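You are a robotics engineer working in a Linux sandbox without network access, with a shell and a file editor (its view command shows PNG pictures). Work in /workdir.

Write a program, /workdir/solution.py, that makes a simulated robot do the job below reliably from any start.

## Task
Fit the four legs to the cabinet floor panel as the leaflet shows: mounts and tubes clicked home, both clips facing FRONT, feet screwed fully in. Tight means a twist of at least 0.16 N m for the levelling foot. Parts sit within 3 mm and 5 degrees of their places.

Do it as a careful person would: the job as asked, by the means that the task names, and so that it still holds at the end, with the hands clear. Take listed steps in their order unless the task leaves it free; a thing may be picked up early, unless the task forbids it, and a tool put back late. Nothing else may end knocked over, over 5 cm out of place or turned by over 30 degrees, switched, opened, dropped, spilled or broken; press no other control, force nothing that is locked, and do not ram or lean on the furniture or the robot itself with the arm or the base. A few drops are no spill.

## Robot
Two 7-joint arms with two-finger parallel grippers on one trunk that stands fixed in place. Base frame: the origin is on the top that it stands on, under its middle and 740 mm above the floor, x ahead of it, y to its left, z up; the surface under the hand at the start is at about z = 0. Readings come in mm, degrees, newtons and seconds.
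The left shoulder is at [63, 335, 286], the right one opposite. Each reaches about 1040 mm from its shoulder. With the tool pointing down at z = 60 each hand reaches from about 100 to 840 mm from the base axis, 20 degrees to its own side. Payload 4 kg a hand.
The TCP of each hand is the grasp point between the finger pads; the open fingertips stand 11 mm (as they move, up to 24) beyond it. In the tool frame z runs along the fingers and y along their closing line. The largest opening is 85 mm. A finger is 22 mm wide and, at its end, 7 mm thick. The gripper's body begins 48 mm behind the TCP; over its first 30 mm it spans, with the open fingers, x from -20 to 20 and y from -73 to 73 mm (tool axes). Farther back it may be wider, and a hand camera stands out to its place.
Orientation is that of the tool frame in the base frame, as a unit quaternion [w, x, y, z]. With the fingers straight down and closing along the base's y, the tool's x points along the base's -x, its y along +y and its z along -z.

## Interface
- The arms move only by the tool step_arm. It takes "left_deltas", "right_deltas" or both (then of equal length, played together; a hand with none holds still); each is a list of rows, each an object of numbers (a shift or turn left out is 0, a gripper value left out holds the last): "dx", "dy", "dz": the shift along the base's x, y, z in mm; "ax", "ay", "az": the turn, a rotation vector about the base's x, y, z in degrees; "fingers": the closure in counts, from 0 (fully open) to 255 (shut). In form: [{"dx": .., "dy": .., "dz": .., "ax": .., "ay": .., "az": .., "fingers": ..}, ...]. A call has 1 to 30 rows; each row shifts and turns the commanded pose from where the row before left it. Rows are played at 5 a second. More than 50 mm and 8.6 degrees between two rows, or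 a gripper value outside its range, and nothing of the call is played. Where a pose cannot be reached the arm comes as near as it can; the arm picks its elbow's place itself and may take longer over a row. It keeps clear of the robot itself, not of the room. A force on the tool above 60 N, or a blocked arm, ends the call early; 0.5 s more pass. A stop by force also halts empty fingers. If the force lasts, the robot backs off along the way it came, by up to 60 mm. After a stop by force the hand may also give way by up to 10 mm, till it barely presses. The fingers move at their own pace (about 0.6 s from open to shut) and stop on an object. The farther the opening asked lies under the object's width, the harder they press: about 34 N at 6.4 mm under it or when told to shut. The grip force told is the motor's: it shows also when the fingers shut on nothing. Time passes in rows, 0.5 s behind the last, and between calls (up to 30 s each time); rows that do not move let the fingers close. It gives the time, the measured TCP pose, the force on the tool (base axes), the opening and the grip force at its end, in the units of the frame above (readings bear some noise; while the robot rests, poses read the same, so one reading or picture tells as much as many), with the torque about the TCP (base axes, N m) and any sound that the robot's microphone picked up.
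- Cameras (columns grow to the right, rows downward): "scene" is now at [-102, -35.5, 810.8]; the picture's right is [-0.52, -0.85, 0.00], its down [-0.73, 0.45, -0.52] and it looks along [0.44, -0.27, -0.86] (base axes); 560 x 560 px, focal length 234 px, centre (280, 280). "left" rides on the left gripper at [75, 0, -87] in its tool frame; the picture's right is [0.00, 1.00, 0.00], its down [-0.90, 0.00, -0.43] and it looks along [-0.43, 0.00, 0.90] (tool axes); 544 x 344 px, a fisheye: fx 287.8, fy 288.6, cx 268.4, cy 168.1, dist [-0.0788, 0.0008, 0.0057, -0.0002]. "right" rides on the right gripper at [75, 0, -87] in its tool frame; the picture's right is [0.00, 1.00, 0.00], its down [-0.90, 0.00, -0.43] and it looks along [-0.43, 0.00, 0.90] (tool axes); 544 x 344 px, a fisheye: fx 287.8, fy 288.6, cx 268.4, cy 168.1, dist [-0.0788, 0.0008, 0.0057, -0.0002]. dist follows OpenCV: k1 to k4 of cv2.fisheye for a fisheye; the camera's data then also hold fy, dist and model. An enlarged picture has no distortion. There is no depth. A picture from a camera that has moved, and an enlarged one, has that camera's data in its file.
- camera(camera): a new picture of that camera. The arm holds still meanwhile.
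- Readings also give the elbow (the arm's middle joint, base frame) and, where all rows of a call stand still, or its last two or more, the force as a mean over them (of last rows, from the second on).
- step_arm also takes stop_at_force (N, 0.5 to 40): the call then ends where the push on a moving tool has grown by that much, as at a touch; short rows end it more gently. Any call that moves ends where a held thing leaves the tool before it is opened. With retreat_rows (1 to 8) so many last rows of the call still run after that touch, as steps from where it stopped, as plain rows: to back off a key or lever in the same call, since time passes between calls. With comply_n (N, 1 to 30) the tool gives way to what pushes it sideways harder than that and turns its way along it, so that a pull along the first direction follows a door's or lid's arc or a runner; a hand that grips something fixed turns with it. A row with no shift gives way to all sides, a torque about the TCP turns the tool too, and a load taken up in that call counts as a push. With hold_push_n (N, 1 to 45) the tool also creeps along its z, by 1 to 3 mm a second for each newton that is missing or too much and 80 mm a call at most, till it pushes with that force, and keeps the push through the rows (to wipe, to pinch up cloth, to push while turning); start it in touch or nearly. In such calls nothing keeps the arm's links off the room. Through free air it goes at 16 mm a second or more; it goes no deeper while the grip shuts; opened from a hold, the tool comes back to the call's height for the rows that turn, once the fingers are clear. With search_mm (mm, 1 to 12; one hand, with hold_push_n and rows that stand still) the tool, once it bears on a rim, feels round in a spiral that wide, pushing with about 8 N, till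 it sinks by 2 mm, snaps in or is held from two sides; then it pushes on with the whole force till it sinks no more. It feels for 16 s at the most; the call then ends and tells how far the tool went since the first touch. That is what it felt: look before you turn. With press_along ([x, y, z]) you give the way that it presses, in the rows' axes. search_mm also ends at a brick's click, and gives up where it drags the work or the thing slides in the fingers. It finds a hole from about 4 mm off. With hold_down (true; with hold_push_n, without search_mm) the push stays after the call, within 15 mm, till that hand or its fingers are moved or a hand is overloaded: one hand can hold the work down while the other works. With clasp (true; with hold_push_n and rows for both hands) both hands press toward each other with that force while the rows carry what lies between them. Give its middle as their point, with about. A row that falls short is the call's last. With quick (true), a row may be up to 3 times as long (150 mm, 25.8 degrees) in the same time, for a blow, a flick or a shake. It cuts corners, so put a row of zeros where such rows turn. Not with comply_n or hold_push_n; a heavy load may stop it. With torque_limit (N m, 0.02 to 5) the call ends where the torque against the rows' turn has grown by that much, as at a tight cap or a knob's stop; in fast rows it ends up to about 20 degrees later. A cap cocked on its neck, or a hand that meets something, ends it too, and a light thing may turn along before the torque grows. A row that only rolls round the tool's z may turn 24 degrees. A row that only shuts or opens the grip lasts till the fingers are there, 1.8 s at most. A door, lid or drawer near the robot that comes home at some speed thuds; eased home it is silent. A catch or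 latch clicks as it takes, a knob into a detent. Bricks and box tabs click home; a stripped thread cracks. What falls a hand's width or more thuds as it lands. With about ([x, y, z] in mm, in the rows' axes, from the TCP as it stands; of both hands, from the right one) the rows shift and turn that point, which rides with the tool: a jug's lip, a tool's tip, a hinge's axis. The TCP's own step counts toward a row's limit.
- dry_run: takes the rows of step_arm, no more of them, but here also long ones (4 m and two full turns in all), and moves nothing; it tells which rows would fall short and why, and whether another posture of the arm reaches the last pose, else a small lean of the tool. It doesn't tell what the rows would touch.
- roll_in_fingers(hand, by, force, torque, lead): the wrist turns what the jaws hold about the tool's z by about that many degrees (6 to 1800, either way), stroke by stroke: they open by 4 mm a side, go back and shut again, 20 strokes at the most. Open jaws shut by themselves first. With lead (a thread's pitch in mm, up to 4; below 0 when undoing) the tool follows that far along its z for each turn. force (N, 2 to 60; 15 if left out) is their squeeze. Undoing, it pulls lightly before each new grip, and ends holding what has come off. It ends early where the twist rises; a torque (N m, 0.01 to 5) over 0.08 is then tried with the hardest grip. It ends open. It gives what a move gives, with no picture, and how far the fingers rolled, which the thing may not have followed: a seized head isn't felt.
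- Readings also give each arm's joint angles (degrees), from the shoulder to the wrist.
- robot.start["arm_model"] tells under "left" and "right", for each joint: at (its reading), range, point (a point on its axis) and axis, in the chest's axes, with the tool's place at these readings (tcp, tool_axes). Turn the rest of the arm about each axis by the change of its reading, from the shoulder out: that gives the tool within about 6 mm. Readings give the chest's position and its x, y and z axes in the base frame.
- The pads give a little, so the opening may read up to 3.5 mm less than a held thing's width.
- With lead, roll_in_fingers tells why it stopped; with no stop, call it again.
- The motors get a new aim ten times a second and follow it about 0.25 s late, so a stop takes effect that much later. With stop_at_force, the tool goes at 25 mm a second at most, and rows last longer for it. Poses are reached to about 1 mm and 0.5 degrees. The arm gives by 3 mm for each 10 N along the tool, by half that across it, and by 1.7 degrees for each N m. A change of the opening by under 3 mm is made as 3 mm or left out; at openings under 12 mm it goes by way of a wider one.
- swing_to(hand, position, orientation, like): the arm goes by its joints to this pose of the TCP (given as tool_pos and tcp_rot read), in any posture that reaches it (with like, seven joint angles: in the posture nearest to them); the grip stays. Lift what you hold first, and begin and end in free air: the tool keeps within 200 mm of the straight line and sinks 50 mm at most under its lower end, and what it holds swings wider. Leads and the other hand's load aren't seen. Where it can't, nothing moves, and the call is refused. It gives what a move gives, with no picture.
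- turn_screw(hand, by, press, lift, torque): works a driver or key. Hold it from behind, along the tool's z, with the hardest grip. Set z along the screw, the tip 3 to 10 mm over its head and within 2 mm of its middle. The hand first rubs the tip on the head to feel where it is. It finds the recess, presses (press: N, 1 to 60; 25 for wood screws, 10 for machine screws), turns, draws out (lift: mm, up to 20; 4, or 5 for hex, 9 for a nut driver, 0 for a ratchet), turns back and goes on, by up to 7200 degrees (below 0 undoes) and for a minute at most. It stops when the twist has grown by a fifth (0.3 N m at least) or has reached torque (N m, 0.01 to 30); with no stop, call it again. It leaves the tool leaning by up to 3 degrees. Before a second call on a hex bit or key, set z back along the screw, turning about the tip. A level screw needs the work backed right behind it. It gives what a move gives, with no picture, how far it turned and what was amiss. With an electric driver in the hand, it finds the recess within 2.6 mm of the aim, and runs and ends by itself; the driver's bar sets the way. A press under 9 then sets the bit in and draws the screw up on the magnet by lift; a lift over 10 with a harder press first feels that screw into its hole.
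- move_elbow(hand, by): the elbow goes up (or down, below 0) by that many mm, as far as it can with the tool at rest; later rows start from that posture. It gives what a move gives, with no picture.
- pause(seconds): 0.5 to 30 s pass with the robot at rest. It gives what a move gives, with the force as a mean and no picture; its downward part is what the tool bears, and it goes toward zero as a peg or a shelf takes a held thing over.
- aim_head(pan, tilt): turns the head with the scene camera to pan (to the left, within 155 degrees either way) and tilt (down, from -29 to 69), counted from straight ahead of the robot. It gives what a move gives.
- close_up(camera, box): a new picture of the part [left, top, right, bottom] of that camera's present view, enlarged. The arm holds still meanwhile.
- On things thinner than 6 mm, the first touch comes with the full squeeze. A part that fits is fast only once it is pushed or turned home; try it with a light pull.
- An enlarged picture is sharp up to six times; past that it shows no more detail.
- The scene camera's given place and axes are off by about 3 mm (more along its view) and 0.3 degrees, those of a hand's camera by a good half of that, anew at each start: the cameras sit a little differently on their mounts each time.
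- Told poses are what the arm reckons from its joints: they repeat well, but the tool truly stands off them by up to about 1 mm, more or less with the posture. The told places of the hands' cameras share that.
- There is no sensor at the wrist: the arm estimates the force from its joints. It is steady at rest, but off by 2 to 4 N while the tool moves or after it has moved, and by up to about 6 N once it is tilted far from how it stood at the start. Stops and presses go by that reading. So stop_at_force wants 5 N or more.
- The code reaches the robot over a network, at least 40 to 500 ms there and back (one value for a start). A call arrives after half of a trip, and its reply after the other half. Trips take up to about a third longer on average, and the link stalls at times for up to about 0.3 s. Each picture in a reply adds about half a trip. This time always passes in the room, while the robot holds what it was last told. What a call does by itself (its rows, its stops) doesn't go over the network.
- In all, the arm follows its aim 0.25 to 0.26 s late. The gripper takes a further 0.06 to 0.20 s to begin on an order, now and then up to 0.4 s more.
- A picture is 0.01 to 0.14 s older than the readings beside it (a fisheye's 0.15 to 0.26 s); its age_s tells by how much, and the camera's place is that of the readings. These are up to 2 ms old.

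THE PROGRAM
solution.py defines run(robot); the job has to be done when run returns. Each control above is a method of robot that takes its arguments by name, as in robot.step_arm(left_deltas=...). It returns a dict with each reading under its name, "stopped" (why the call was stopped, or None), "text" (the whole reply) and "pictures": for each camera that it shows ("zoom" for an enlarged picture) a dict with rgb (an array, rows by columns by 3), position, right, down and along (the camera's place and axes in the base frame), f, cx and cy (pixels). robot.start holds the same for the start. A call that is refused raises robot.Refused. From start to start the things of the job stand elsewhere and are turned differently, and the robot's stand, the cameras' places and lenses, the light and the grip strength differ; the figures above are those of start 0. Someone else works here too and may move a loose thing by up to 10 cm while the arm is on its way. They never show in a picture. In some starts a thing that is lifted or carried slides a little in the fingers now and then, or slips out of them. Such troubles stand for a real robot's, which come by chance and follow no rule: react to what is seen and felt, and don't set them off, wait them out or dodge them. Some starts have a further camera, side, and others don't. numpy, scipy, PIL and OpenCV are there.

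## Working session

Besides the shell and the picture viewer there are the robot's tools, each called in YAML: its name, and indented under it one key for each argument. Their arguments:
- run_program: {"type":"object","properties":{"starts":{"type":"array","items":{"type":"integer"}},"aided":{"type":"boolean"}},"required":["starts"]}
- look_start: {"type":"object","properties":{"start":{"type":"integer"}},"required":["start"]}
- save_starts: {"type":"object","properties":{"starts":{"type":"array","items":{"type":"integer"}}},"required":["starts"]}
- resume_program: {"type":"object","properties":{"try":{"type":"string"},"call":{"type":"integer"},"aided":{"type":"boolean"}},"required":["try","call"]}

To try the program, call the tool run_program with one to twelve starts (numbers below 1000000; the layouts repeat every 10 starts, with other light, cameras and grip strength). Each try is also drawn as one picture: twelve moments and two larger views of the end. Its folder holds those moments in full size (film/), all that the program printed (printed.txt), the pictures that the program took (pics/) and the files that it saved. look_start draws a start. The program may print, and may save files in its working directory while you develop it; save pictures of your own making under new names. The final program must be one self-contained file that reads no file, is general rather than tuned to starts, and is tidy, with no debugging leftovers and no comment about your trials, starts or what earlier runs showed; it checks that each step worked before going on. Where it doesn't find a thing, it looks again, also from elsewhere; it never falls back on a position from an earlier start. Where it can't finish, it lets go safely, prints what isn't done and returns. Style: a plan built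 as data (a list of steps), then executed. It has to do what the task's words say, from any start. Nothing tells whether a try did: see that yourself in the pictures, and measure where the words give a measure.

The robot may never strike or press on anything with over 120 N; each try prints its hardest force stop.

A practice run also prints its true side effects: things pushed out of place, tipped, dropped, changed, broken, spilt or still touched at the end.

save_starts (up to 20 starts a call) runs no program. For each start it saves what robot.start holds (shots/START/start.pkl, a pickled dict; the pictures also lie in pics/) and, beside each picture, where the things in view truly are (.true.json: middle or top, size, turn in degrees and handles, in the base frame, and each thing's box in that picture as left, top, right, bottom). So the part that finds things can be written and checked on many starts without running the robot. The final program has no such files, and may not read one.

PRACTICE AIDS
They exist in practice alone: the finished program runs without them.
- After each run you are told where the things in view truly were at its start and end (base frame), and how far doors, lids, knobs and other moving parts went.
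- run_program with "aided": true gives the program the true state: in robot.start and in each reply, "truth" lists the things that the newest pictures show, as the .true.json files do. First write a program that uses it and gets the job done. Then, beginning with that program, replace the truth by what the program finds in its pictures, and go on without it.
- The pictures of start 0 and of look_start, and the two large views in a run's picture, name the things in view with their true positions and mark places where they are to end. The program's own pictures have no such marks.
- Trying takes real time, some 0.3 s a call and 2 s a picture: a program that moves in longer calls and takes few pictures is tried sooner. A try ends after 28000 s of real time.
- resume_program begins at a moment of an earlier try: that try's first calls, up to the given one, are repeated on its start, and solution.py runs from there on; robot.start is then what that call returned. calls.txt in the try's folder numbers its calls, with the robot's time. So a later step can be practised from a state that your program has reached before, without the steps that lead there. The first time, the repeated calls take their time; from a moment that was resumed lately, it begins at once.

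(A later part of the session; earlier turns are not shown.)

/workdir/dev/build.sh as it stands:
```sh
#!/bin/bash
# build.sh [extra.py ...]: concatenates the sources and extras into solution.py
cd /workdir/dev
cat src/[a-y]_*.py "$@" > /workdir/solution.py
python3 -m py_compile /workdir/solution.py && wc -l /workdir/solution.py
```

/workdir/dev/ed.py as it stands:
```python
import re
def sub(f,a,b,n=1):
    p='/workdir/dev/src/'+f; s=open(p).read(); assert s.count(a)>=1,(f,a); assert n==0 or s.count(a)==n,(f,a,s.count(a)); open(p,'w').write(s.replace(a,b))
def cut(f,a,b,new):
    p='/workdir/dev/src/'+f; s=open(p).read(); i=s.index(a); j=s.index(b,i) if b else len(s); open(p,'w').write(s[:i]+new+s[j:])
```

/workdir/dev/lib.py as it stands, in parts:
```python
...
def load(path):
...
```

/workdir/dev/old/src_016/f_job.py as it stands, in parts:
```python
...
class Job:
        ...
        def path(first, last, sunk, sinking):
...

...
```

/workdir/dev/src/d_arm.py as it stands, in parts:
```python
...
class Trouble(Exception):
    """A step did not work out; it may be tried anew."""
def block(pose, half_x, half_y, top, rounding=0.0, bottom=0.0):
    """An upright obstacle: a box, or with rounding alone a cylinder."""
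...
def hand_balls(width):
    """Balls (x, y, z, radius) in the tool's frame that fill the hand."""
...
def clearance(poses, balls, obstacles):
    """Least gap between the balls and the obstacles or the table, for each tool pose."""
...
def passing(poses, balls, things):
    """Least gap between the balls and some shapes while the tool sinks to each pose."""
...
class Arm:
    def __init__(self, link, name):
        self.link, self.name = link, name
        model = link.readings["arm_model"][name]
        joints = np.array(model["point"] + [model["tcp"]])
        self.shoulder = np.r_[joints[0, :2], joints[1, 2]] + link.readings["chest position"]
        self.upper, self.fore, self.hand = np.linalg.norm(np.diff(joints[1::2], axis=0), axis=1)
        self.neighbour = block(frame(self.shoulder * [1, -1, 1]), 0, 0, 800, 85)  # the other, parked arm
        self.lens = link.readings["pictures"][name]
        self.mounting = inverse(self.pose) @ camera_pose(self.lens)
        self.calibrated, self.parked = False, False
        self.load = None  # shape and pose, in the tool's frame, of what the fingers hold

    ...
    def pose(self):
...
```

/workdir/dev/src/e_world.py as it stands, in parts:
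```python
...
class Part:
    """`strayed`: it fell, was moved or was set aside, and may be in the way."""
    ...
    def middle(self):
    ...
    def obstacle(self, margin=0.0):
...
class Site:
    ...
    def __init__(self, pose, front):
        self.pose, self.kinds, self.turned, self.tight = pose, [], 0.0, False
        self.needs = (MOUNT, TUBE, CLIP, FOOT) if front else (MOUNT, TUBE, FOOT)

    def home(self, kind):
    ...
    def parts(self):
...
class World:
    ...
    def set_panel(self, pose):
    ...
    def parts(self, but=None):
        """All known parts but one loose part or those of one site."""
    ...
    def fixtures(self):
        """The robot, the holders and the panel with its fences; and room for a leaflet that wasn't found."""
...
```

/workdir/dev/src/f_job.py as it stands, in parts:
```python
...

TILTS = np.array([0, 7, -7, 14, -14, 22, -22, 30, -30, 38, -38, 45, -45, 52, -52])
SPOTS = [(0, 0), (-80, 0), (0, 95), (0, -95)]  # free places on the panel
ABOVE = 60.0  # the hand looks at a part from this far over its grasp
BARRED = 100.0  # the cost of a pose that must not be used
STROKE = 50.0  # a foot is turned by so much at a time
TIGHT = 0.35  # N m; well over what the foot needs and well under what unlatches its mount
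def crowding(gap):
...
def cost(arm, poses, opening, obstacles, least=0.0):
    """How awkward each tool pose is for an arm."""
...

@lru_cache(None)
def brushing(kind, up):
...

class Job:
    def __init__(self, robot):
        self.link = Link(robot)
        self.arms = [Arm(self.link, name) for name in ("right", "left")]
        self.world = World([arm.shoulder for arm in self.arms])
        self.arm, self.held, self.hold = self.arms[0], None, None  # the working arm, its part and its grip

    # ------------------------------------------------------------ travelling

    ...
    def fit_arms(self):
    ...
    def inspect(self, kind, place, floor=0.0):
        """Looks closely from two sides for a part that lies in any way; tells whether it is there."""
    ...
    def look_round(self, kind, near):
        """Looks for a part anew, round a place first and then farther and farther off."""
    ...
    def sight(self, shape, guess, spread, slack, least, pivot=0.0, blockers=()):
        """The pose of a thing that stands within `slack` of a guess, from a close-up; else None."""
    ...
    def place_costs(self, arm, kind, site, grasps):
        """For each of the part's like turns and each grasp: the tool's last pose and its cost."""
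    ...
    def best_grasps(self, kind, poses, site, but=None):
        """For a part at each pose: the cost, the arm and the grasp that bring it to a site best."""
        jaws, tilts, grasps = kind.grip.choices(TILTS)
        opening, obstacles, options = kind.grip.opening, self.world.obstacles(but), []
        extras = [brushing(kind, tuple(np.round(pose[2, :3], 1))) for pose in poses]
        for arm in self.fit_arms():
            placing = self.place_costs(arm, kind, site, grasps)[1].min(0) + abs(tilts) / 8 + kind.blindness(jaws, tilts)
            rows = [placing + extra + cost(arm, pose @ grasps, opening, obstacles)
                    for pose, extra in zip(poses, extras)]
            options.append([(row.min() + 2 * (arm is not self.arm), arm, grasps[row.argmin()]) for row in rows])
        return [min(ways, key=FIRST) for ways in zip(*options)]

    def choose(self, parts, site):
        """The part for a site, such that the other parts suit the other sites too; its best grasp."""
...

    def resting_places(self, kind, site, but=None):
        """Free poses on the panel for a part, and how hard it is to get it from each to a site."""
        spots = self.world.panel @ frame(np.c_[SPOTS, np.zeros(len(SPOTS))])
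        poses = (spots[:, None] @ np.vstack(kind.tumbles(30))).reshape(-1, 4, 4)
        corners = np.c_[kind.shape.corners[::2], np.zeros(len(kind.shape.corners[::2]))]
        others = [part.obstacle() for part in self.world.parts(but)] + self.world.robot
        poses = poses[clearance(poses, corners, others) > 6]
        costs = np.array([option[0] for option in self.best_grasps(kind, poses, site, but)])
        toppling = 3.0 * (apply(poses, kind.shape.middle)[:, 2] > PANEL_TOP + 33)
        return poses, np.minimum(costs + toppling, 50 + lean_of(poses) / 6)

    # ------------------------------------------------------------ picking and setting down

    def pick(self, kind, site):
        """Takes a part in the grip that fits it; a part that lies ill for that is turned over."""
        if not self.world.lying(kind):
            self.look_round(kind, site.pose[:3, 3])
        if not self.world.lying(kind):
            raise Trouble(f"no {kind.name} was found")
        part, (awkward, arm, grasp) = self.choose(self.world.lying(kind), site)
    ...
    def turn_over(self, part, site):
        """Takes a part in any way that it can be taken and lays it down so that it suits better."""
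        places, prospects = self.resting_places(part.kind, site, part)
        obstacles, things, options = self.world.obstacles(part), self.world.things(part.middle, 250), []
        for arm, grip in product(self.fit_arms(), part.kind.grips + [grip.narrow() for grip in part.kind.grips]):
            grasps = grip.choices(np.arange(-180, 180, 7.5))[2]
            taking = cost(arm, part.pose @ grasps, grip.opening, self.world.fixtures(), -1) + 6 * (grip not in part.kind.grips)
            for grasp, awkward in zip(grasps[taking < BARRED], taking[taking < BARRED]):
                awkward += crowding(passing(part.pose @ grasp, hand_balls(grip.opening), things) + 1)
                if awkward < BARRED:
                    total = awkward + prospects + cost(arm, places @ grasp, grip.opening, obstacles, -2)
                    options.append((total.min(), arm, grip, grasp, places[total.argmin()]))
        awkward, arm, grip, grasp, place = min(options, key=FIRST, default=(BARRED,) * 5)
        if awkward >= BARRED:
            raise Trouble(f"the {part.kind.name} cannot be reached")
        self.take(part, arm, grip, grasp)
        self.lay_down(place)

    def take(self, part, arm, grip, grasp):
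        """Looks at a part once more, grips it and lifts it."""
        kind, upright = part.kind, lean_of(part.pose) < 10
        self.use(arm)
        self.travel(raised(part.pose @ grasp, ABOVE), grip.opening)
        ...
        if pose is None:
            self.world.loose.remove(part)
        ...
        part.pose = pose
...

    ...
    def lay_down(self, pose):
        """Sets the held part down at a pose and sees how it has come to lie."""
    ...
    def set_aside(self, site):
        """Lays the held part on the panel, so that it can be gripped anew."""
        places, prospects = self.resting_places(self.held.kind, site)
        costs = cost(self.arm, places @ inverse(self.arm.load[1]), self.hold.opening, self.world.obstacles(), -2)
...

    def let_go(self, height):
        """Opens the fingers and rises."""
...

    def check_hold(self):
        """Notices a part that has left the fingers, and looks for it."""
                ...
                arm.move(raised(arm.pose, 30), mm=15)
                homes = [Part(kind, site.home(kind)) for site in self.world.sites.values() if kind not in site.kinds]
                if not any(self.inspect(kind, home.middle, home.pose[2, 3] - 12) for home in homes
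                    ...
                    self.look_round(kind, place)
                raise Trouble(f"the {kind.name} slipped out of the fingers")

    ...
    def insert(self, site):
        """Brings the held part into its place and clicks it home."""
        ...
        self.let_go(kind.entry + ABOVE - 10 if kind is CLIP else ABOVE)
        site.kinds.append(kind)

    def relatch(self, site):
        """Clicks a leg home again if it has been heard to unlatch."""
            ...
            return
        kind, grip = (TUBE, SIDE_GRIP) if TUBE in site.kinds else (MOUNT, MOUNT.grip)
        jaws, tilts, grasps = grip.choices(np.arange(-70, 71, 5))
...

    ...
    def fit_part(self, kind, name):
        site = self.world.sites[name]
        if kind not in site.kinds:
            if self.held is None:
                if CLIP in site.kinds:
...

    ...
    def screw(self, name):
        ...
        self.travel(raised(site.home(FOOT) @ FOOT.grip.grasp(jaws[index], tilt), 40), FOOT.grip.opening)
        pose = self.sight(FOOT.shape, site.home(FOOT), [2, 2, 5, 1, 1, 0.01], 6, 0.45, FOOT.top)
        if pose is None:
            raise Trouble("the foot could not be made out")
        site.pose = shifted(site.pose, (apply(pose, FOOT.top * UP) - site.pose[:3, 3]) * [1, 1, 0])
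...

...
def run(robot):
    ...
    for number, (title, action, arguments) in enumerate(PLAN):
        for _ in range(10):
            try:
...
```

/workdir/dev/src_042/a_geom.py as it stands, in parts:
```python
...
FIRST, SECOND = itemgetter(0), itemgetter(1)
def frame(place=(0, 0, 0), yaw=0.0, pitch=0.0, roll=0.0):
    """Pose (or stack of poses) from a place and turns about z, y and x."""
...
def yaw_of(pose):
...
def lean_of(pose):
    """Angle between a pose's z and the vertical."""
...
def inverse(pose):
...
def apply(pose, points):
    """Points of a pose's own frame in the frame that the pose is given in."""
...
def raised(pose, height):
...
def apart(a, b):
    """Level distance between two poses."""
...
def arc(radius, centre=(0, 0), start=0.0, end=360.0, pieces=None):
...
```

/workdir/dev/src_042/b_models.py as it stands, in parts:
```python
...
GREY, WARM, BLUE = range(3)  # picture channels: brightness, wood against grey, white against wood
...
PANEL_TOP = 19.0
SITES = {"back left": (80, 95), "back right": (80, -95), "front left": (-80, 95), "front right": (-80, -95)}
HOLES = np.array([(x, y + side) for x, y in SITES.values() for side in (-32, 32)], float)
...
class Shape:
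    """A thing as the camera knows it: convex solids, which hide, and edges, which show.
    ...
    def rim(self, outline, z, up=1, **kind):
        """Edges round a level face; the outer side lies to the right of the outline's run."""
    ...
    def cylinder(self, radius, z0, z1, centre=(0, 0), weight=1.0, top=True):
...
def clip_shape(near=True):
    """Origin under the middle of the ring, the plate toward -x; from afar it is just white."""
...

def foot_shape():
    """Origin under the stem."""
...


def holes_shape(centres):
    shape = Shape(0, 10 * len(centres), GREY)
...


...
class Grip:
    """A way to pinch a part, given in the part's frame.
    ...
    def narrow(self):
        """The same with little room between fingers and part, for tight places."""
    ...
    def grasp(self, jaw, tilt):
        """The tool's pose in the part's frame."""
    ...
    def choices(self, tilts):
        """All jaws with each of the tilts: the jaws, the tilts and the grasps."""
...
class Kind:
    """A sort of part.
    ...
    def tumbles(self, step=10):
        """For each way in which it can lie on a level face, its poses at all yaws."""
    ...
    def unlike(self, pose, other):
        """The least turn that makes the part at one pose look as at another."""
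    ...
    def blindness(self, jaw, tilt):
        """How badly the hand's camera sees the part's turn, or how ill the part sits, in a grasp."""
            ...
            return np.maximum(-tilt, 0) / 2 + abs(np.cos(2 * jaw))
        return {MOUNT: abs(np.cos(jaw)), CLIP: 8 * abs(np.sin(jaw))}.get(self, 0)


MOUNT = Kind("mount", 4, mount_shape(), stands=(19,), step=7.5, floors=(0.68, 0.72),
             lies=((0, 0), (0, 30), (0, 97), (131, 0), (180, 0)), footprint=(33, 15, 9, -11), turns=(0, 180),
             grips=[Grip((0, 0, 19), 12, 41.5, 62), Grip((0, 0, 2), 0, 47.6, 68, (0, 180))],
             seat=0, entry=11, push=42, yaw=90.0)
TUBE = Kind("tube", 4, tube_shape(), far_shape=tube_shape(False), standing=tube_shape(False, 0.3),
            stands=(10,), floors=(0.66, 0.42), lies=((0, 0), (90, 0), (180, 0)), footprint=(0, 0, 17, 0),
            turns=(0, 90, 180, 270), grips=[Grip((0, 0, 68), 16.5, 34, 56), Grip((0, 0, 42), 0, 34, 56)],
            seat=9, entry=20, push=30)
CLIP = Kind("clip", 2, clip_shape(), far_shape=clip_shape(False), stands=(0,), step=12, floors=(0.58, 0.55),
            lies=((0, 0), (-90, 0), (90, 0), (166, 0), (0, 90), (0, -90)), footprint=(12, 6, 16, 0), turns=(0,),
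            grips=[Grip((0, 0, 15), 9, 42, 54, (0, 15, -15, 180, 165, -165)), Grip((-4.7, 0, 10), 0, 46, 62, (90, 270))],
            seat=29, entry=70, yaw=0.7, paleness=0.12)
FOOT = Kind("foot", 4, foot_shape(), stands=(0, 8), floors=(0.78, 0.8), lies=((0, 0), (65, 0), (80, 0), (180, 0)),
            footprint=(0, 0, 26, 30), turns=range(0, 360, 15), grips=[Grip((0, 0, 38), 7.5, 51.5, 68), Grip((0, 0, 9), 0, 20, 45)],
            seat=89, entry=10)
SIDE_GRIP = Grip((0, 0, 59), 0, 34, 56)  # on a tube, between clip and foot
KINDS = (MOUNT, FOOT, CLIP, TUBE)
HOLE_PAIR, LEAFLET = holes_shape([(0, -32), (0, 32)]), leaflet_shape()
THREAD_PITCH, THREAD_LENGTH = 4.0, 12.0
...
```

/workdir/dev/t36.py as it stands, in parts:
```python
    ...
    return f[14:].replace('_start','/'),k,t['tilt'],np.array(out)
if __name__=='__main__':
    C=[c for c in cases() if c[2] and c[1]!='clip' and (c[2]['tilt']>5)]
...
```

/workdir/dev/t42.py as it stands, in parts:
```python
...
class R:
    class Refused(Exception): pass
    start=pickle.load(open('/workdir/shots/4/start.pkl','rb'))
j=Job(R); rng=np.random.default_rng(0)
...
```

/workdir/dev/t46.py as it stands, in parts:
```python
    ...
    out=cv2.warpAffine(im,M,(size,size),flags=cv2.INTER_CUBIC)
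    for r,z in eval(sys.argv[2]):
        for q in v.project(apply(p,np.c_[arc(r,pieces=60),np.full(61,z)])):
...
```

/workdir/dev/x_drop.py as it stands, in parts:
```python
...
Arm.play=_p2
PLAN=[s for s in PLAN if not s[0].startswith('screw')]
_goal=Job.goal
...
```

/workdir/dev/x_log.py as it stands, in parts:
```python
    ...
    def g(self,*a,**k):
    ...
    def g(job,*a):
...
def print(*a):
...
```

```bash
cd /workdir/dev; export OMP_NUM_THREADS=1 OPENBLAS_NUM_THREADS=1
cat > /tmp/p.py <<'E'
import sys; sys.path.insert(0,'/workdir/dev')
from ed import *
cut('b_models.py','def foot_shape','def holes_shape','''def foot_shape(stem=1.0):
    """Origin under the stem; `stem` weighs its outline."""
    shape = Shape(38, 60)
    for radius, z0, z1 in ((8.75, 0, 4), (10.8, 3.8, 22), (15.8, 22, 32)):
        shape.cylinder(radius, z0, z1, weight=stem, top=False)
    shape.cylinder(25.3, 32.5, 43, weight=0.3)
    shape.rim(arc(18), 45, mark=True, channel=GREY, sign=-1, weight=2.0)
    return shape


''')
cut('b_models.py','CLIP = Kind(','SIDE_GRIP','''CLIP = Kind("clip", 2, clip_shape(), far_shape=clip_shape(False), stands=(0,), step=12, floors=(0.58, 0.55),
            lies=((0, 0), (-90, 0), (90, 0), (166, 0), (0, 90), (0, -90), (0, 35), (0, -35)),
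            footprint=(12, 6, 16, 0), turns=(0,), seat=29, entry=70, yaw=0.7, paleness=0.12,
            grips=[Grip((0, 0, 15), 9, 42, 54, (0, 15, -15, 180, 165, -165)),
                   Grip((-4.7, 0, 10), 0, 46, 62, (90, 270))])
FOOT = Kind("foot", 4, foot_shape(), far_shape=foot_shape(0.25), standing=foot_shape(0.25),
            stands=(0, 8), floors=(0.78, 0.8), lies=((0, 0), (65, 0), (80, 0), (180, 0)), footprint=(0, 0, 26, 30),
            turns=range(0, 360, 15), grips=[Grip((0, 0, 38), 7.5, 51.5, 68), Grip((0, 0, 9), 0, 21, 45)],
            seat=89, entry=10)
''')
sub('b_models.py','''        return {MOUNT: abs(np.cos(jaw)), CLIP: 8 * abs(np.sin(jaw))}.get(self, 0)''','''        return {MOUNT: abs(np.cos(jaw)), CLIP: 8 * abs(np.sin(jaw)), FOOT: np.maximum(tilt - 38, 0) / 2}[self]''')
sub('d_arm.py','0, 0, 800, 85)  # the other','0, 0, 800, 85, 210)  # the other')
cut('f_job.py','''                homes = [Part(kind, site.home''','''                raise Trouble(f"the {kind.name} slipped''','''                self.recover(kind, place)
''')
sub('f_job.py','''    def check_hold(self):''','''    def recover(self, kind, place):
        """Looks for a part that fell at a place: on the leg there, if it can stay on one, then all round."""
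        homes = [Part(kind, site.home(kind)) for site in self.world.sites.values() if kind not in site.kinds]
        if not any(self.inspect(kind, home.middle, home.pose[2, 3] - 12) for home in homes
                   if kind in (CLIP, FOOT) and apart(home.pose, frame(place)) < 25):
            self.look_round(kind, place)

    def check_hold(self):''')
sub('f_job.py','''        site = self.world.sites[name]
        self.relatch(site)
        if site.tight:''','''        site = self.world.sites[name]
        self.fit_part(FOOT, name)
        if site.tight:''')
sub('f_job.py','''self.sight(FOOT.shape, site.home(FOOT), [2, 2, 5, 1, 1, 0.01], 6, 0.45, FOOT.top)
        if pose is None:
            raise Trouble("the foot could not be made out")''','''self.sight(FOOT.standing, site.home(FOOT), [2, 2, 5, 1, 1, 0.01], 6, 0.45, FOOT.top)
        if pose is None:
            if not site.turned:
                site.kinds.remove(FOOT)
                self.recover(FOOT, site.pose[:3, 3])
            raise Trouble("the foot was not seen on its leg")''')
E
python3 /tmp/p.py
grep -h "choose\|TROUBLE" ../runs/043_start13/log.txt | tail -3 | ./sq.sh
cat > t48.py <<'E'
from lib import *
class R:
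    class Refused(Exception): pass
    start=pickle.load(open('/workdir/shots/4/start.pkl','rb'))
def job(panel,stage):
    j=Job(R); w=j.world; w.set_panel(frame((*panel,19))); w.leaflet=frame((panel[0]+182,panel[1],0)); w.missing=lambda k:0
    for a in j.arms: a.calibrated=True
    for n,s in w.sites.items(): s.kinds=[k for k in s.needs if (MOUNT,TUBE,CLIP,FOOT).index(k)<(MOUNT,TUBE,CLIP,FOOT).index(stage) or (k is stage and n!='front right')]
    w.holders=[block(w.panel@frame((0,-258,0)),150,64,30),block(w.panel@frame((-50,290,0)),108,68,19)]
    j.take=lambda part,arm,grip,grasp: setattr(j,'took',(arm,grip,grasp)); j.lay_down=lambda p: setattr(j,'laid',p)
    return j
def sim(j,part,most=4):
    site=j.world.sites['front right']; out=[]
    for _ in range(most):
        j.world.loose=[part]
        if j.choose([part],site)[1][0]<BARRED: return out+['ok']
        try: j.turn_over(part,site)
        except Trouble: return out+['UNREACH']
        p=j.laid; out.append('%d'%lean_of(p))
        if part.kind is CLIP and lean_of(p)<40: p=frame(np.r_[p[:2,3],19],yaw_of(p))
        part=Part(part.kind,p,True)
    return out+['LOOP']
if __name__=='__main__':
  for kind in eval(sys.argv[1]):
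    for panel in ((275,-380),(375,-80)):
        j=job(panel,kind)
        for lie,poses in zip(kind.lies,kind.tumbles(90)):
            t=time.time(); print(kind.name,panel,lie,[' '.join(sim(j,Part(kind,j.world.panel@frame((0,0,0),20)@p,True))) for p in poses[:3]],flush=True)
E
(timeout 560 python3 t48.py "[CLIP,FOOT]" > /tmp/a.txt & timeout 560 python3 t48.py "[MOUNT,TUBE]" > /tmp/b.txt; wait); cat /tmp/a.txt /tmp/b.txt | tr -d "'"
```

```text
1000.9 turn_over TROUBLE the foot cannot be reached 
1010.3 choose left [75.2 -274.7 7.7 37.4 56.7 31.2] grasp [-15. -14. 0.] cost 113.7 
1010.3 turn_over TROUBLE the foot cannot be reached 
clip (275, -380) (0, 0) [ok, ok, 0 ok]
clip (275, -380) (-90, 0) [90 ok, 90 ok, ok]
clip (275, -380) (90, 0) [90 90 90 90 LOOP, 90 90 90 90 LOOP, 90 90 90 90 LOOP]
clip (275, -380) (166, 0) [166 166 166 166 LOOP, 166 90 90 90 LOOP, 166 166 166 166 LOOP]
clip (275, -380) (0, 90) [35 0 ok, 35 ok, 35 ok]
clip (275, -380) (0, -90) [35 ok, 90 90 90 90 LOOP, 35 ok]
clip (275, -380) (0, 35) [0 ok, 0 ok, 0 ok]
clip (275, -380) (0, -35) [0 ok, 0 ok, 0 ok]
clip (375, -80) (0, 0) [ok, ok, ok]
clip (375, -80) (-90, 0) [ok, 0 ok, ok]
clip (375, -80) (90, 0) [0 ok, 0 ok, ok]
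clip (375, -80) (166, 0) [90 ok, 90 ok, 90 0 ok]
clip (375, -80) (0, 90) [0 ok, 0 ok, 0 ok]
clip (375, -80) (0, -90) [35 ok, 0 ok, 35 ok]
clip (375, -80) (0, 35) [0 ok, 0 ok, 0 ok]
clip (375, -80) (0, -35) [0 ok, 0 ok, 0 ok]
foot (275, -380) (0, 0) [ok, ok, ok]
foot (275, -380) (65, 0) [ok, ok, 65 ok]
foot (275, -380) (80, 0) [ok, ok, 65 ok]
foot (275, -380) (180, 0) [80 ok, 80 ok, 180 180 180 180 LOOP]
foot (375, -80) (0, 0) [ok, ok, ok]
foot (375, -80) (65, 0) [ok, ok, ok]
foot (375, -80) (80, 0) [ok, ok, ok]
foot (375, -80) (180, 0) [80 ok, 80 ok, 80 ok]
mount (275, -380) (0, 0) [ok, ok, ok]
mount (275, -380) (0, 30) [ok, ok, ok]
mount (275, -380) (0, 97) [29 ok, 29 ok, 29 ok]
mount (275, -380) (131, 0) [131 131 131 131 LOOP, 0 ok, 131 131 131 131 LOOP]
mount (275, -380) (180, 0) [131 0 ok, 131 131 131 131 LOOP, 131 0 ok]
mount (375, -80) (0, 0) [ok, ok, ok]
mount (375, -80) (0, 30) [ok, ok, ok]
mount (375, -80) (0, 97) [29 ok, 29 ok, ok]
mount (375, -80) (131, 0) [0 ok, 0 ok, 0 ok]
mount (375, -80) (180, 0) [131 131 131 131 LOOP, 131 0 ok, 131 0 ok]
tube (275, -380) (0, 0) [ok, ok, ok]
tube (275, -380) (90, 0) [ok, ok, 90 ok]
tube (275, -380) (180, 0) [90 ok, 90 ok, 180 180 180 180 LOOP]
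tube (375, -80) (0, 0) [ok, ok, ok]
tube (375, -80) (90, 0) [ok, ok, ok]
tube (375, -80) (180, 0) [90 ok, 90 ok, 90 ok]
```

```bash
cd /workdir/dev; export OMP_NUM_THREADS=1 OPENBLAS_NUM_THREADS=1
cat > /tmp/p.py <<'E'
import sys; sys.path.insert(0,'/workdir/dev')
from ed import *
sub('f_job.py','''        places, prospects = self.resting_places(part.kind, site, part)
        obstacles, things''','''        places, prospects = self.resting_places(part.kind, site, part)
        site.lain.append(part.pose)
        for index in np.flatnonzero(prospects >= UNSUITED):
            prospects[index] += 15 * any(part.kind.unlike(places[index], pose) < 55 for pose in site.lain)
        obstacles, things''')
sub('f_job.py','50 + lean_of(poses) / 6','UNSUITED + lean_of(poses) / 6')
sub('f_job.py','''STROKE = 50.0''','''UNSUITED = 50.0  # the cost of laying a part down so that it has to be turned over once more
STROKE = 50.0''')
sub('f_job.py','''        site.kinds.append(kind)
''','''        site.kinds.append(kind)
        site.lain.clear()
''')
sub('e_world.py','''        self.needs = (MOUNT''','''        self.lain = []  # the ways in which its next part has lain to no use
        self.needs = (MOUNT''')
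E
python3 /tmp/p.py
python3 - <<'E'
s=open('t48.py').read()
s=s.replace("most=4","most=7").replace("out=[]","out=[]; site.lain.clear()").replace("((275,-380),(375,-80))","eval(sys.argv[2])").replace("for lie,poses in zip(kind.lies,kind.tumbles(90)):","for lie,poses in list(zip(kind.lies,kind.tumbles(90)))[1:6]:").replace("poses[:3]","poses")
open('t48.py','w').write(s)
E
(timeout 570 python3 t48.py "[CLIP,FOOT]" "((275,-380),(275,-480))" > /tmp/a.txt & timeout 570 python3 t48.py "[MOUNT,TUBE]" "((275,-380),(275,-480),(325,-230))" > /tmp/b.txt; wait); cat /tmp/a.txt /tmp/b.txt | tr -d "'"
```

```text
clip (275, -380) (-90, 0) [90 ok, 90 ok, ok, ok]
clip (275, -380) (90, 0) [90 90 0 ok, 90 90 90 90 0 ok, 90 0 ok, 90 90 0 ok]
clip (275, -380) (166, 0) [166 166 90 0 ok, 166 90 90 0 ok, 166 166 166 166 UNREACH, 166 90 90 0 ok]
clip (275, -380) (0, 90) [35 0 ok, 35 ok, 35 ok, 90 0 ok]
clip (275, -380) (0, -90) [35 ok, 90 0 ok, 35 ok, 35 0 ok]
clip (275, -480) (-90, 0) [90 ok, 90 ok, ok, 90 ok]
clip (275, -480) (90, 0) [90 90 90 90 0 ok, 90 90 90 90 90 90 90 LOOP, 90 0 ok, 90 90 90 90 90 90 90 LOOP]
clip (275, -480) (166, 0) [166 166 166 166 166 166 166 LOOP, 166 166 166 UNREACH, 166 166 166 166 UNREACH, 166 166 166 UNREACH]
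clip (275, -480) (0, 90) [35 ok, 35 ok, 35 ok, 35 ok]
clip (275, -480) (0, -90) [35 ok, 35 ok, 35 ok, 35 ok]
foot (275, -380) (65, 0) [ok, ok, 65 ok, ok]
foot (275, -380) (80, 0) [ok, ok, 65 ok, ok]
foot (275, -380) (180, 0) [80 ok, 80 ok, 180 180 180 180 180 180 180 LOOP, 80 ok]
foot (275, -480) (65, 0) [ok, ok, ok, ok]
foot (275, -480) (80, 0) [ok, 65 ok, ok, ok]
foot (275, -480) (180, 0) [80 ok, 80 ok, 80 ok, 80 ok]
mount (275, -380) (0, 30) [ok, ok, ok, ok]
mount (275, -380) (0, 97) [29 ok, 29 ok, 29 ok, 29 ok]
mount (275, -380) (131, 0) [131 131 131 131 180 180 131 LOOP, 0 ok, 131 0 ok, 131 131 0 ok]
mount (275, -380) (180, 0) [131 0 ok, 131 131 131 0 ok, 131 0 ok, 131 0 ok]
mount (275, -480) (0, 30) [ok, ok, ok, ok]
mount (275, -480) (0, 97) [29 ok, 29 ok, 0 ok, 29 ok]
mount (275, -480) (131, 0) [131 131 0 ok, 0 ok, 131 0 ok, 131 131 0 ok]
mount (275, -480) (180, 0) [131 0 ok, 131 131 131 131 131 131 131 LOOP, 131 0 ok, 131 131 131 0 ok]
mount (325, -230) (0, 30) [ok, ok, ok, ok]
mount (325, -230) (0, 97) [29 ok, 29 ok, 29 ok, 29 ok]
mount (325, -230) (131, 0) [0 ok, 0 ok, 131 0 ok, 131 131 131 0 ok]
mount (325, -230) (180, 0) [131 131 131 0 ok, 131 131 131 0 ok, 131 131 131 0 ok, 131 131 0 ok]
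tube (275, -380) (90, 0) [ok, ok, 90 ok, 0 ok]
tube (275, -380) (180, 0) [90 ok, 90 ok, 180 180 180 180 180 180 180 LOOP, 90 ok]
tube (275, -480) (90, 0) [ok, 0 ok, ok, 0 ok]
tube (275, -480) (180, 0) [90 ok, 90 ok, 90 ok, 90 ok]
tube (325, -230) (90, 0) [ok, ok, 0 ok, 0 ok]
tube (325, -230) (180, 0) [90 ok, 90 ok, 90 0 ok, 90 ok]
```

```bash
cd /workdir/dev; export OMP_NUM_THREADS=1 OPENBLAS_NUM_THREADS=1
cat > /tmp/p.py <<'E'
import sys; sys.path.insert(0,'/workdir/dev')
from ed import *
sub('f_job.py','''UNSUITED = 50.0  # the cost of laying a part down so that it has to be turned over once more
''','')
sub('f_job.py','''        site.lain.clear()
''','')
sub('e_world.py','''        self.lain = []  # the ways in which its next part has lain to no use
''','')
sub('f_job.py','''TILTS = np.array([0, 7, -7, 14, -14, 22, -22, 30, -30, 38, -38, 45, -45, 52, -52])
''','''TILTS = (0, 7, -7, 14, -14, 22, -22, 30, -30, 38, -38, 45, -45, 52, -52)  # of a hand that fits a part
ALL_TILTS = tuple(np.arange(-180, 180, 7.5))  # of a hand that turns a part over
''')
cut('f_job.py','@lru_cache(None)','class Job','''def barring(costs):
    return np.where(costs < BARRED, costs, np.inf)


def brushing(kind, grip, tilts, poses):
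    """For a part at each pose, bars the grasps in which the fingers would meet it on their way down."""
    @lru_cache(None)
    def bars(x, y, z):
        pose = frame(pitch=-np.degrees(np.arctan2(x, np.hypot(y, z))), roll=np.degrees(np.arctan2(y, z)))
        return BARRED * (passing(pose @ grip.choices(tilts)[2], hand_balls(grip.opening), [(kind.shape, pose)]) < -0.7)

    return np.array([bars(*np.round(pose[2, :3], 2)) for pose in poses])


''')
cut('f_job.py','        extras = [brushing','        return [min(ways','''        extras = brushing(kind, kind.grip, TILTS, poses)
        for arm in self.fit_arms():
            placing = self.place_costs(arm, kind, site, grasps)[1].min(0) + abs(tilts) / 8 + kind.blindness(jaws, tilts)
            rows = [placing + extra + cost(arm, pose @ grasps, opening, obstacles)
                    for pose, extra in zip(poses, extras)]
            options.append([(row.min() + 2 * (arm is not self.arm), arm, grasps[row.argmin()]) for row in rows])
''')
cut('f_job.py','    def resting_places','    # ------------------------------------------------------------ picking','''    def regrasps(self, kind, site, but=None):
        """How hard it is to bring a part to a site, laying it down on the panel as often as needed.

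        Gives the free poses on the panel, the cost from each, and that from each grasp of each hand and grip.
        """
        spots = self.world.panel @ frame(np.c_[SPOTS, np.zeros(len(SPOTS))])
        poses = (spots[:, None] @ np.vstack(kind.tumbles(30))).reshape(-1, 4, 4)
        corners = np.c_[kind.shape.corners[::2], np.zeros(len(kind.shape.corners[::2]))]
        poses = poses[clearance(poses, corners, [part.obstacle() for part in self.world.parts(but)] + self.world.robot) > 6]
        toppling = 3.0 * (apply(poses, kind.shape.middle)[:, 2] > PANEL_TOP + 33)
        prospects = barring(np.array([option[0] for option in self.best_grasps(kind, poses, site, but)])) + toppling
        obstacles, holds, onward = self.world.obstacles(but), {}, {}
        for grip in kind.grips:
            grasps, bars = grip.choices(ALL_TILTS)[2], brushing(kind, grip, ALL_TILTS, poses)
            for arm in self.fit_arms():
                holds[arm, grip] = barring(bars + [cost(arm, pose @ grasps, grip.opening, obstacles, -1) for pose in poses])
        for _ in range(3):
            for hold, costs in holds.items():
                alike = (costs + prospects[:, None]).min(0).reshape(len(ALL_TILTS), len(kind.turns), -1)
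                onward[hold] = np.broadcast_to(alike.min(1, keepdims=True), alike.shape).ravel()
                prospects = np.minimum(prospects, (costs + onward[hold]).min(1) + toppling + 15)
        return poses, prospects, onward

    def resting_place(self, part, arm, grip, grasp, places, prospects):
        """The best of the places for laying down a part that is held in a grasp."""
        poses = places[:, None] @ frame(yaw=np.array(part.kind.turns))
        costs = barring(cost(arm, poses @ grasp, grip.opening, self.world.obstacles(part), -1.5))
        if np.isinf(costs).all():
            raise Trouble(f"there is no place for the {part.kind.name}")
        return poses.reshape(-1, 4, 4)[np.argmin(costs + np.minimum(prospects, 1000)[:, None])]

''')
cut('f_job.py','        places, prospects = self.resting_places(part.kind, site, part)','    def take(','''        places, prospects, onward = self.regrasps(part.kind, site, part)
        things, best = self.world.things(part.middle, 250), (np.inf,)
        for (arm, wide), rest in onward.items():
            for grip, tightness in ((wide, 0), (wide.narrow(), 6)):
                grasps = grip.choices(ALL_TILTS)[2]
                costs = barring(cost(arm, part.pose @ grasps, grip.opening, self.world.fixtures(), -1)) + tightness + rest
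                for index in np.flatnonzero(costs < best[0]):
                    gap = passing(part.pose @ grasps[index], hand_balls(grip.opening), things) + 1
                    best = min(best, (costs[index] + barring(crowding(gap)), arm, grip, grasps[index]), key=FIRST)
        if len(best) == 1:
            raise Trouble(f"the {part.kind.name} cannot be reached")
        place = self.resting_place(part, *best[1:], places, prospects)
        self.take(part, *best[1:])
        self.lay_down(place)

''')
cut('f_job.py','        places, prospects = self.resting_places(self.held.kind, site)','    def let_go','''        places, prospects, _ = self.regrasps(self.held.kind, site)
        self.lay_down(self.resting_place(self.held, self.arm, self.hold, inverse(self.arm.load[1]), places, prospects))

''')
E
python3 /tmp/p.py
python3 - <<'E'
s=open('t48.py').read()
s=s.replace("; site.lain.clear()","")
s=s.replace("        j=job(panel,kind)\n","        j=job(panel,kind); t=time.time(); g=j.regrasps(kind,j.world.sites['front right']); j.regrasps=lambda *a:g; print('graph %.0fs'%(time.time()-t),{int(l):'%d/%d'%(np.isfinite(g[1][np.round(lean_of(g[0]))==l]).sum(),(np.round(lean_of(g[0]))==l).sum()) for l in np.round(lean_of(g[0]))})\n")
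open('t48.py','w').write(s)
E
(timeout 570 python3 t48.py "[CLIP,FOOT]" "((275,-380),(275,-480),(325,-230))" > /tmp/a.txt 2>&1 & timeout 570 python3 t48.py "[MOUNT,TUBE]" "((275,-380),(275,-480),(325,-230))" > /tmp/b.txt 2>&1; wait); cat /tmp/a.txt /tmp/b.txt | tr -d "'"
```

```text
graph 2s {0: 48/48, 90: 190/192, 166: 47/48, 35: 93/96}
clip (275, -380) (-90, 0) [90 ok, 90 ok, ok, ok]
clip (275, -380) (90, 0) [90 0 ok, 90 0 ok, 90 0 ok, 90 0 ok]
clip (275, -380) (166, 0) [166 90 0 ok, 166 90 0 ok, 166 90 0 ok, 166 90 0 ok]
clip (275, -380) (0, 90) [35 0 ok, 35 ok, 35 ok, 90 0 ok]
clip (275, -380) (0, -90) [35 ok, 90 0 ok, 35 ok, 35 0 ok]
graph 2s {0: 47/48, 90: 176/192, 166: 43/48, 35: 85/96}
clip (275, -480) (-90, 0) [90 ok, 90 ok, ok, 90 ok]
clip (275, -480) (90, 0) [90 0 ok, 90 0 ok, 90 0 ok, 90 0 ok]
clip (275, -480) (166, 0) [166 90 0 ok, 166 90 0 ok, 166 90 0 ok, 166 90 0 ok]
clip (275, -480) (0, 90) [35 ok, 35 ok, 90 UNREACH, 90 UNREACH]
clip (275, -480) (0, -90) [90 35 ok, 90 35 ok, 35 ok, 35 ok]
graph 3s {0: 48/48, 90: 192/192, 166: 48/48, 35: 96/96}
clip (325, -230) (-90, 0) [90 ok, 90 ok, 0 ok, ok]
clip (325, -230) (90, 0) [0 ok, 90 0 ok, 0 ok, 90 0 ok]
clip (325, -230) (166, 0) [90 0 ok, 90 0 ok, 90 0 ok, 90 0 ok]
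clip (325, -230) (0, 90) [35 ok, 0 ok, 35 ok, 35 ok]
clip (325, -230) (0, -90) [35 ok, 35 ok, 35 ok, 0 ok]
graph 5s {0: 48/48, 65: 46/48, 80: 46/48, 180: 48/48}
foot (275, -380) (65, 0) [ok, ok, 65 ok, ok]
foot (275, -380) (80, 0) [ok, ok, 65 ok, ok]
foot (275, -380) (180, 0) [80 ok, 80 ok, 80 ok, 80 ok]
graph 4s {0: 48/48, 65: 46/48, 80: 46/48, 180: 48/48}
foot (275, -480) (65, 0) [ok, ok, ok, ok]
foot (275, -480) (80, 0) [ok, 65 ok, ok, ok]
foot (275, -480) (180, 0) [80 ok, 80 ok, 80 ok, 80 ok]
graph 5s {0: 48/48, 65: 46/48, 80: 46/48, 180: 48/48}
foot (325, -230) (65, 0) [ok, ok, ok, ok]
foot (325, -230) (80, 0) [ok, ok, ok, ok]
foot (325, -230) (180, 0) [80 ok, 80 ok, 80 ok, 80 ok]
graph 3s {0: 48/48, 30: 48/48, 97: 46/48, 131: 48/48, 180: 48/48}
mount (275, -380) (0, 30) [ok, ok, ok, ok]
mount (275, -380) (0, 97) [29 ok, 29 ok, 29 ok, 29 ok]
mount (275, -380) (131, 0) [131 0 ok, 131 0 ok, 131 0 ok, 131 0 ok]
mount (275, -380) (180, 0) [131 0 ok, 131 0 ok, 131 0 ok, 131 0 ok]
graph 3s {0: 48/48, 30: 48/48, 97: 47/48, 131: 48/48, 180: 48/48}
mount (275, -480) (0, 30) [ok, ok, ok, ok]
mount (275, -480) (0, 97) [29 ok, 29 ok, 0 ok, 29 ok]
mount (275, -480) (131, 0) [131 0 ok, 131 0 ok, 131 0 ok, 131 0 ok]
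mount (275, -480) (180, 0) [131 0 ok, 131 0 ok, 131 0 ok, 131 0 ok]
graph 4s {0: 48/48, 30: 48/48, 97: 48/48, 131: 48/48, 180: 48/48}
mount (325, -230) (0, 30) [ok, ok, ok, ok]
mount (325, -230) (0, 97) [29 ok, 29 ok, 29 ok, 29 ok]
mount (325, -230) (131, 0) [131 0 ok, 131 0 ok, 131 0 ok, 131 0 ok]
mount (325, -230) (180, 0) [131 0 ok, 131 0 ok, 131 0 ok, 131 0 ok]
graph 3s {0: 48/48, 90: 30/30, 180: 48/48}
tube (275, -380) (90, 0) [ok, ok, 90 ok, 0 ok]
tube (275, -380) (180, 0) [90 ok, 90 ok, 90 ok, 90 ok]
graph 3s {0: 48/48, 90: 30/30, 180: 48/48}
tube (275, -480) (90, 0) [ok, 0 ok, ok, 0 ok]
tube (275, -480) (180, 0) [90 ok, 90 ok, 90 ok, 90 ok]
graph 4s {0: 48/48, 90: 30/30, 180: 48/48}
tube (325, -230) (90, 0) [ok, ok, 0 ok, 0 ok]
tube (325, -230) (180, 0) [90 ok, 90 ok, 90 ok, 90 ok]
```

```bash
cd /workdir/dev; export OMP_NUM_THREADS=1 OPENBLAS_NUM_THREADS=1
cat > t49.py <<'E'
from t48 import *
j=job((325,-230),FOOT)
print(sim(j,Part(FOOT,frame((75.2,-274.7,7.7),37.4,56.7,31.2),True)))
rng=np.random.default_rng(1)
for kind in (FOOT,TUBE,MOUNT,CLIP):
  for panel in ((325,-230),(275,-380)):
    j=job(panel,kind); g=j.regrasps(kind,j.world.sites['front right']); j.regrasps=lambda *a:g
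    T=np.vstack(kind.tumbles(10)[1:6]); bad=[]; n=0
    while n<30:
        p=frame((rng.uniform(-20,panel[0]+150),panel[1]+rng.uniform(-380,380),0))@T[rng.integers(len(T))]
        c=np.c_[kind.shape.corners,np.zeros(len(kind.shape.corners))]; j.world.loose=[]
        if clearance(raised(p,0.5),c,j.world.obstacles())<0.2: continue
        n+=1; r=sim(j,Part(kind,p,True))
        if r[-1]!='ok': bad.append('%s(%d,%d)%d'%(r[-1][0]*len(r),*Part(kind,p).middle[:2],lean_of(p)))
    print(kind.name,panel,bad,flush=True)
E
(timeout 570 python3 t49.py > /tmp/a.txt 2>&1 & (sed -n 1,40p t33.py | head -30; grep -h "search_mm" ../runs/0{39,41,42,43}*/log.txt | wc -l; grep -h "^ *[0-9.]* sight_load" ../runs/0{39,41,42,43}*/log.txt | wc -l; for f in ../runs/0{39,41,42,43}*/log.txt; do awk '/=====/{t=$5 $6 $7} /sight_load/{k=$3} /search_mm/{print k, ($0~/pop/?"POP":""), ($0~/snap/?"snap":"")}' $f; done | sort | uniq -c) ; wait); cat /tmp/a.txt
```

```text
from lib import *
import multiprocessing as mp
cv2.setNumThreads(1)
def cases(pat='0[2-9]*'):
    rows=[]; seen=set()
    for f in sorted(glob.glob('/workdir/runs/'+pat+'/l[0-9]*.pkl')):
        d=pickle.load(open(f,'rb'))
        if 'blockers' not in d['views'][0] or not d.get('truth'): continue
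        T=sorted([t for t in d['truth'] if t['name'].endswith(d['kind']) and np.hypot(*(np.array(t['centre'][:2])-d['place'][:2]))<48],key=lambda t:np.hypot(*(np.array(t['centre'][:2])-d['place'][:2])))
        key=(f.split('/')[-2],d['kind'],tuple((d['place'][:2]/12).round()))
        if key in seen: continue
        seen.add(key); rows.append((f,d['kind'],T[0] if T else None))
    return rows
def one(c):
    f,k,t=c; vs,d=loadf(f); kind={x.name:x for x in KINDS}[k]; t0=time.time()
    pose,score=locate(vs,kind,np.r_[d['place'][:2],max(28,d['place'][2])],d.get('floor',0)); name=f.split('/')[-2].replace('_start','/')+'/'+f[-7:-4]
    err=None
    if t and pose is not None:
        c=kind.shape.corners; err=np.linalg.norm(apply(pose,(c.max(0)+c.min(0))/2)-t['centre'])
    txt='%s %s s %.2f (was %.2f) %.0fs'%(name,k,score,d['fit'][1],time.time()-t0)+(' lean %.0f'%lean_of(pose) if pose is not None else '')+(' TRUE tilt %d err %.1f'%(t['tilt'],99 if err is None else err) if t else '')
    ims=[overlay(v,[(kind.shape,pose)] if pose is not None else [],190,text=name) for v in vs]
    return txt,ims,t is not None,score,err
if __name__=='__main__':
    C=cases(*sys.argv[1:2]); out=mp.Pool(2).map(one,C,1); bad=[]
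    for txt,ims,true,score,err in out:
        flag=(true and (score<0.65 or err is None or err>3)) or (not true and score>0.3)
        if flag: print(txt); bad+=ims
    print(len(out),sum(o[2] for o in out),'mean true score',np.mean([o[3] for o in out if o[2]]),[o[0].split()[6] for o in out[::8]])
    if bad: sheet('m1',bad[:48],8)
53
867
      4 clip  
      1 foot  
      5 mount  
     40 tube  
      2 tube  snap
      1 tube POP 
['0', 'ok']
foot (325, -230) ['U(54,-243)80']
foot (275, -380) []
tube (325, -230) []
tube (275, -380) ['U(175,-724)90']
mount (325, -230) ['U(8,81)131']
mount (275, -380) ['U(90,-174)180']
clip (325, -230) ['U(146,-467)90', 'U(66,-255)90', 'U(433,-576)90', 'U(127,-405)90', 'U(-1,-282)90', 'U(33,-231)90']
clip (275, -380) ['U(23,-436)90', 'U(13,-191)90', 'U(0,-390)166', 'U(1,-283)90', 'U(-1,-85)90', 'U(-7,-397)166', 'U(78,-402)166', 'U(385,-734)90']
```

```bash
cd /workdir/dev; export OMP_NUM_THREADS=1 OPENBLAS_NUM_THREADS=1
cat > t50.py <<'E'
import re,glob,numpy as np
np.set_printoptions(suppress=True,precision=1,linewidth=200)
def vec(l,n=0): return np.array(re.findall(r'\[([^\]]*)\]',l)[n].replace(',',' ').split(),float)
R=[]
for f in sorted(glob.glob('/workdir/runs/039*/log.txt')+glob.glob('/workdir/runs/04[1-3]*/log.txt')):
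    L=open(f).read().splitlines(); k=None
    for i,l in enumerate(L):
        if 'sight_load' in l and 'TROUBLE' not in l: k=l.split()[2]; load=l
        if k=='tube' and "12 {'stop_at_f': 8}" in l:
            s='search_mm' in L[i+1]; a=vec(l); e=[x for x in L[i+1:i+8] if "'hold_push': 8}" in x]
            if not e: continue
            b=vec(e[0]); y=np.radians(a[3]); d=b[:2]-a[:2]; F=vec(e[0],1)
            t=float(L[i+1].split()[0])-float(l.split()[0])
            R.append((s,a[4],d[0]*np.cos(y)+d[1]*np.sin(y),d[1]*np.cos(y)-d[0]*np.sin(y),b[3]-a[3],F[0]*np.cos(y)+F[1]*np.sin(y),F[1]*np.cos(y)-F[0]*np.sin(y),t,' l ' in l[:25]))
R=np.array(R); print(len(R),R[:,0].sum())
for s in (0,1):
    r=R[R[:,0]==s]; print(s,'mean',r.mean(0)[1:],'sd',r.std(0)[1:])
print(R[R[:,0]==1][:,1:8][:24].T)
for lo,hi in((-60,-3),(-3,3),(3,10),(10,60)): m=(R[:,1]>lo)&(R[:,1]<=hi); print(lo,hi,m.sum(),R[m,0].sum())
E
python3 t50.py
```

```text
121 29.0
0 mean [10.9  0.3 -0.  -0.  -0.6  0.1  2.2  0.1] sd [13.6  1.   0.3  0.1  2.   1.4  0.2  0.3]
1 mean [10.   0.3 -0.1 -0.1 -0.1  1.6 12.5  0.1] sd [13.9  0.8  0.5  1.5  2.8  3.3  6.5  0.3]
[[21.5 21.7 -0.5 -0.4 21.5 -0.2 14.1 44.9  4.9 -0.2  0.2 36.8  7.7 -0.2  0.1  0.2  0.6 -0.3 13.7  0.   1.3  0.1  0.3 37.2]
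 [ 1.9  0.1  0.4  0.1  0.2 -0.4 -0.1  0.3  2.9  0.1  0.5 -0.7  0.5 -0.4 -0.1 -0.1  1.4 -0.6 -0.3  0.   0.1  0.4 -0.1 -0.6]
 [ 0.2  0.4 -0.4 -0.1  0.1 -0.8 -0.1  0.3 -1.1  0.4 -0.4 -0.6  0.4  0.4 -0.5 -0.6  0.5 -0.8 -0.4 -0.1 -0.4  0.7 -0.1 -0.2]
 [-1.5  0.3  0.1  0.3  0.   0.3  1.1  2.5 -0.7  0.1  2.5 -0.5  0.1  0.4  1.5 -0.1 -3.2  0.5  0.3  0.1 -2.7  0.4 -4.9 -0.4]
 [-0.8 -4.  -0.4  4.2  1.5  1.7 -1.2 -2.1  1.6 -2.2  3.6 -0.9  2.6  2.9 -1.9  1.7 -2.9  4.6  3.6 -1.1 -2.1 -3.  -1.7 -0.3]
 [10.5 -3.4 -2.3  6.3  1.1  3.4  0.3 -0.1 -0.5 -0.6  4.9  1.7 -1.1 -3.9  0.9  3.2 -0.6  4.5  3.   3.3 -0.   6.6 -0.3  1.9]
 [19.3 18.6  3.6 18.2  3.8 18.   4.6  8.7 11.3  3.7 18.4  3.8  5.5 18.5  5.9 18.4 10.8 18.7 18.5  3.6 11.4 18.1 17.5  4.7]]
-60 -3 0 0.0
-3 3 60 16.0
3 10 14 3.0
10 60 47 10.0
```

```bash
cd /workdir/dev; export OMP_NUM_THREADS=1 OPENBLAS_NUM_THREADS=1
sed -i 's/C=cases(\*sys.argv\[1:2\]);/C=[c for c in cases(*sys.argv[1:2]) if len(sys.argv)<3 or c[1] in sys.argv[2:]];/' t33.py; timeout 560 python3 t33.py '0[2-9]*' foot; ls t1*.py | head -0; grep -l "scan(" t*.py
```

```text
038/1/091 foot s 0.90 (was 0.10) 8s lean 0
61 24 mean true score 0.8819258256856459 ['4s', '3s', '3s', '2s', '3s', '3s', '3s', '3s']
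t5.py
```

```bash
cd /workdir/dev; export OMP_NUM_THREADS=1 OPENBLAS_NUM_THREADS=1
sed -i 's/for _ in range(10):/for _ in range(14):/' src/f_job.py; sed -i 's/_SEED=2/_SEED=3/; s/^PLAN=\[s for s in PLAN if not/#&/' x_drop.py; ./build.sh x_log.py x_drop.py
```

```text
1994 /workdir/solution.py
```

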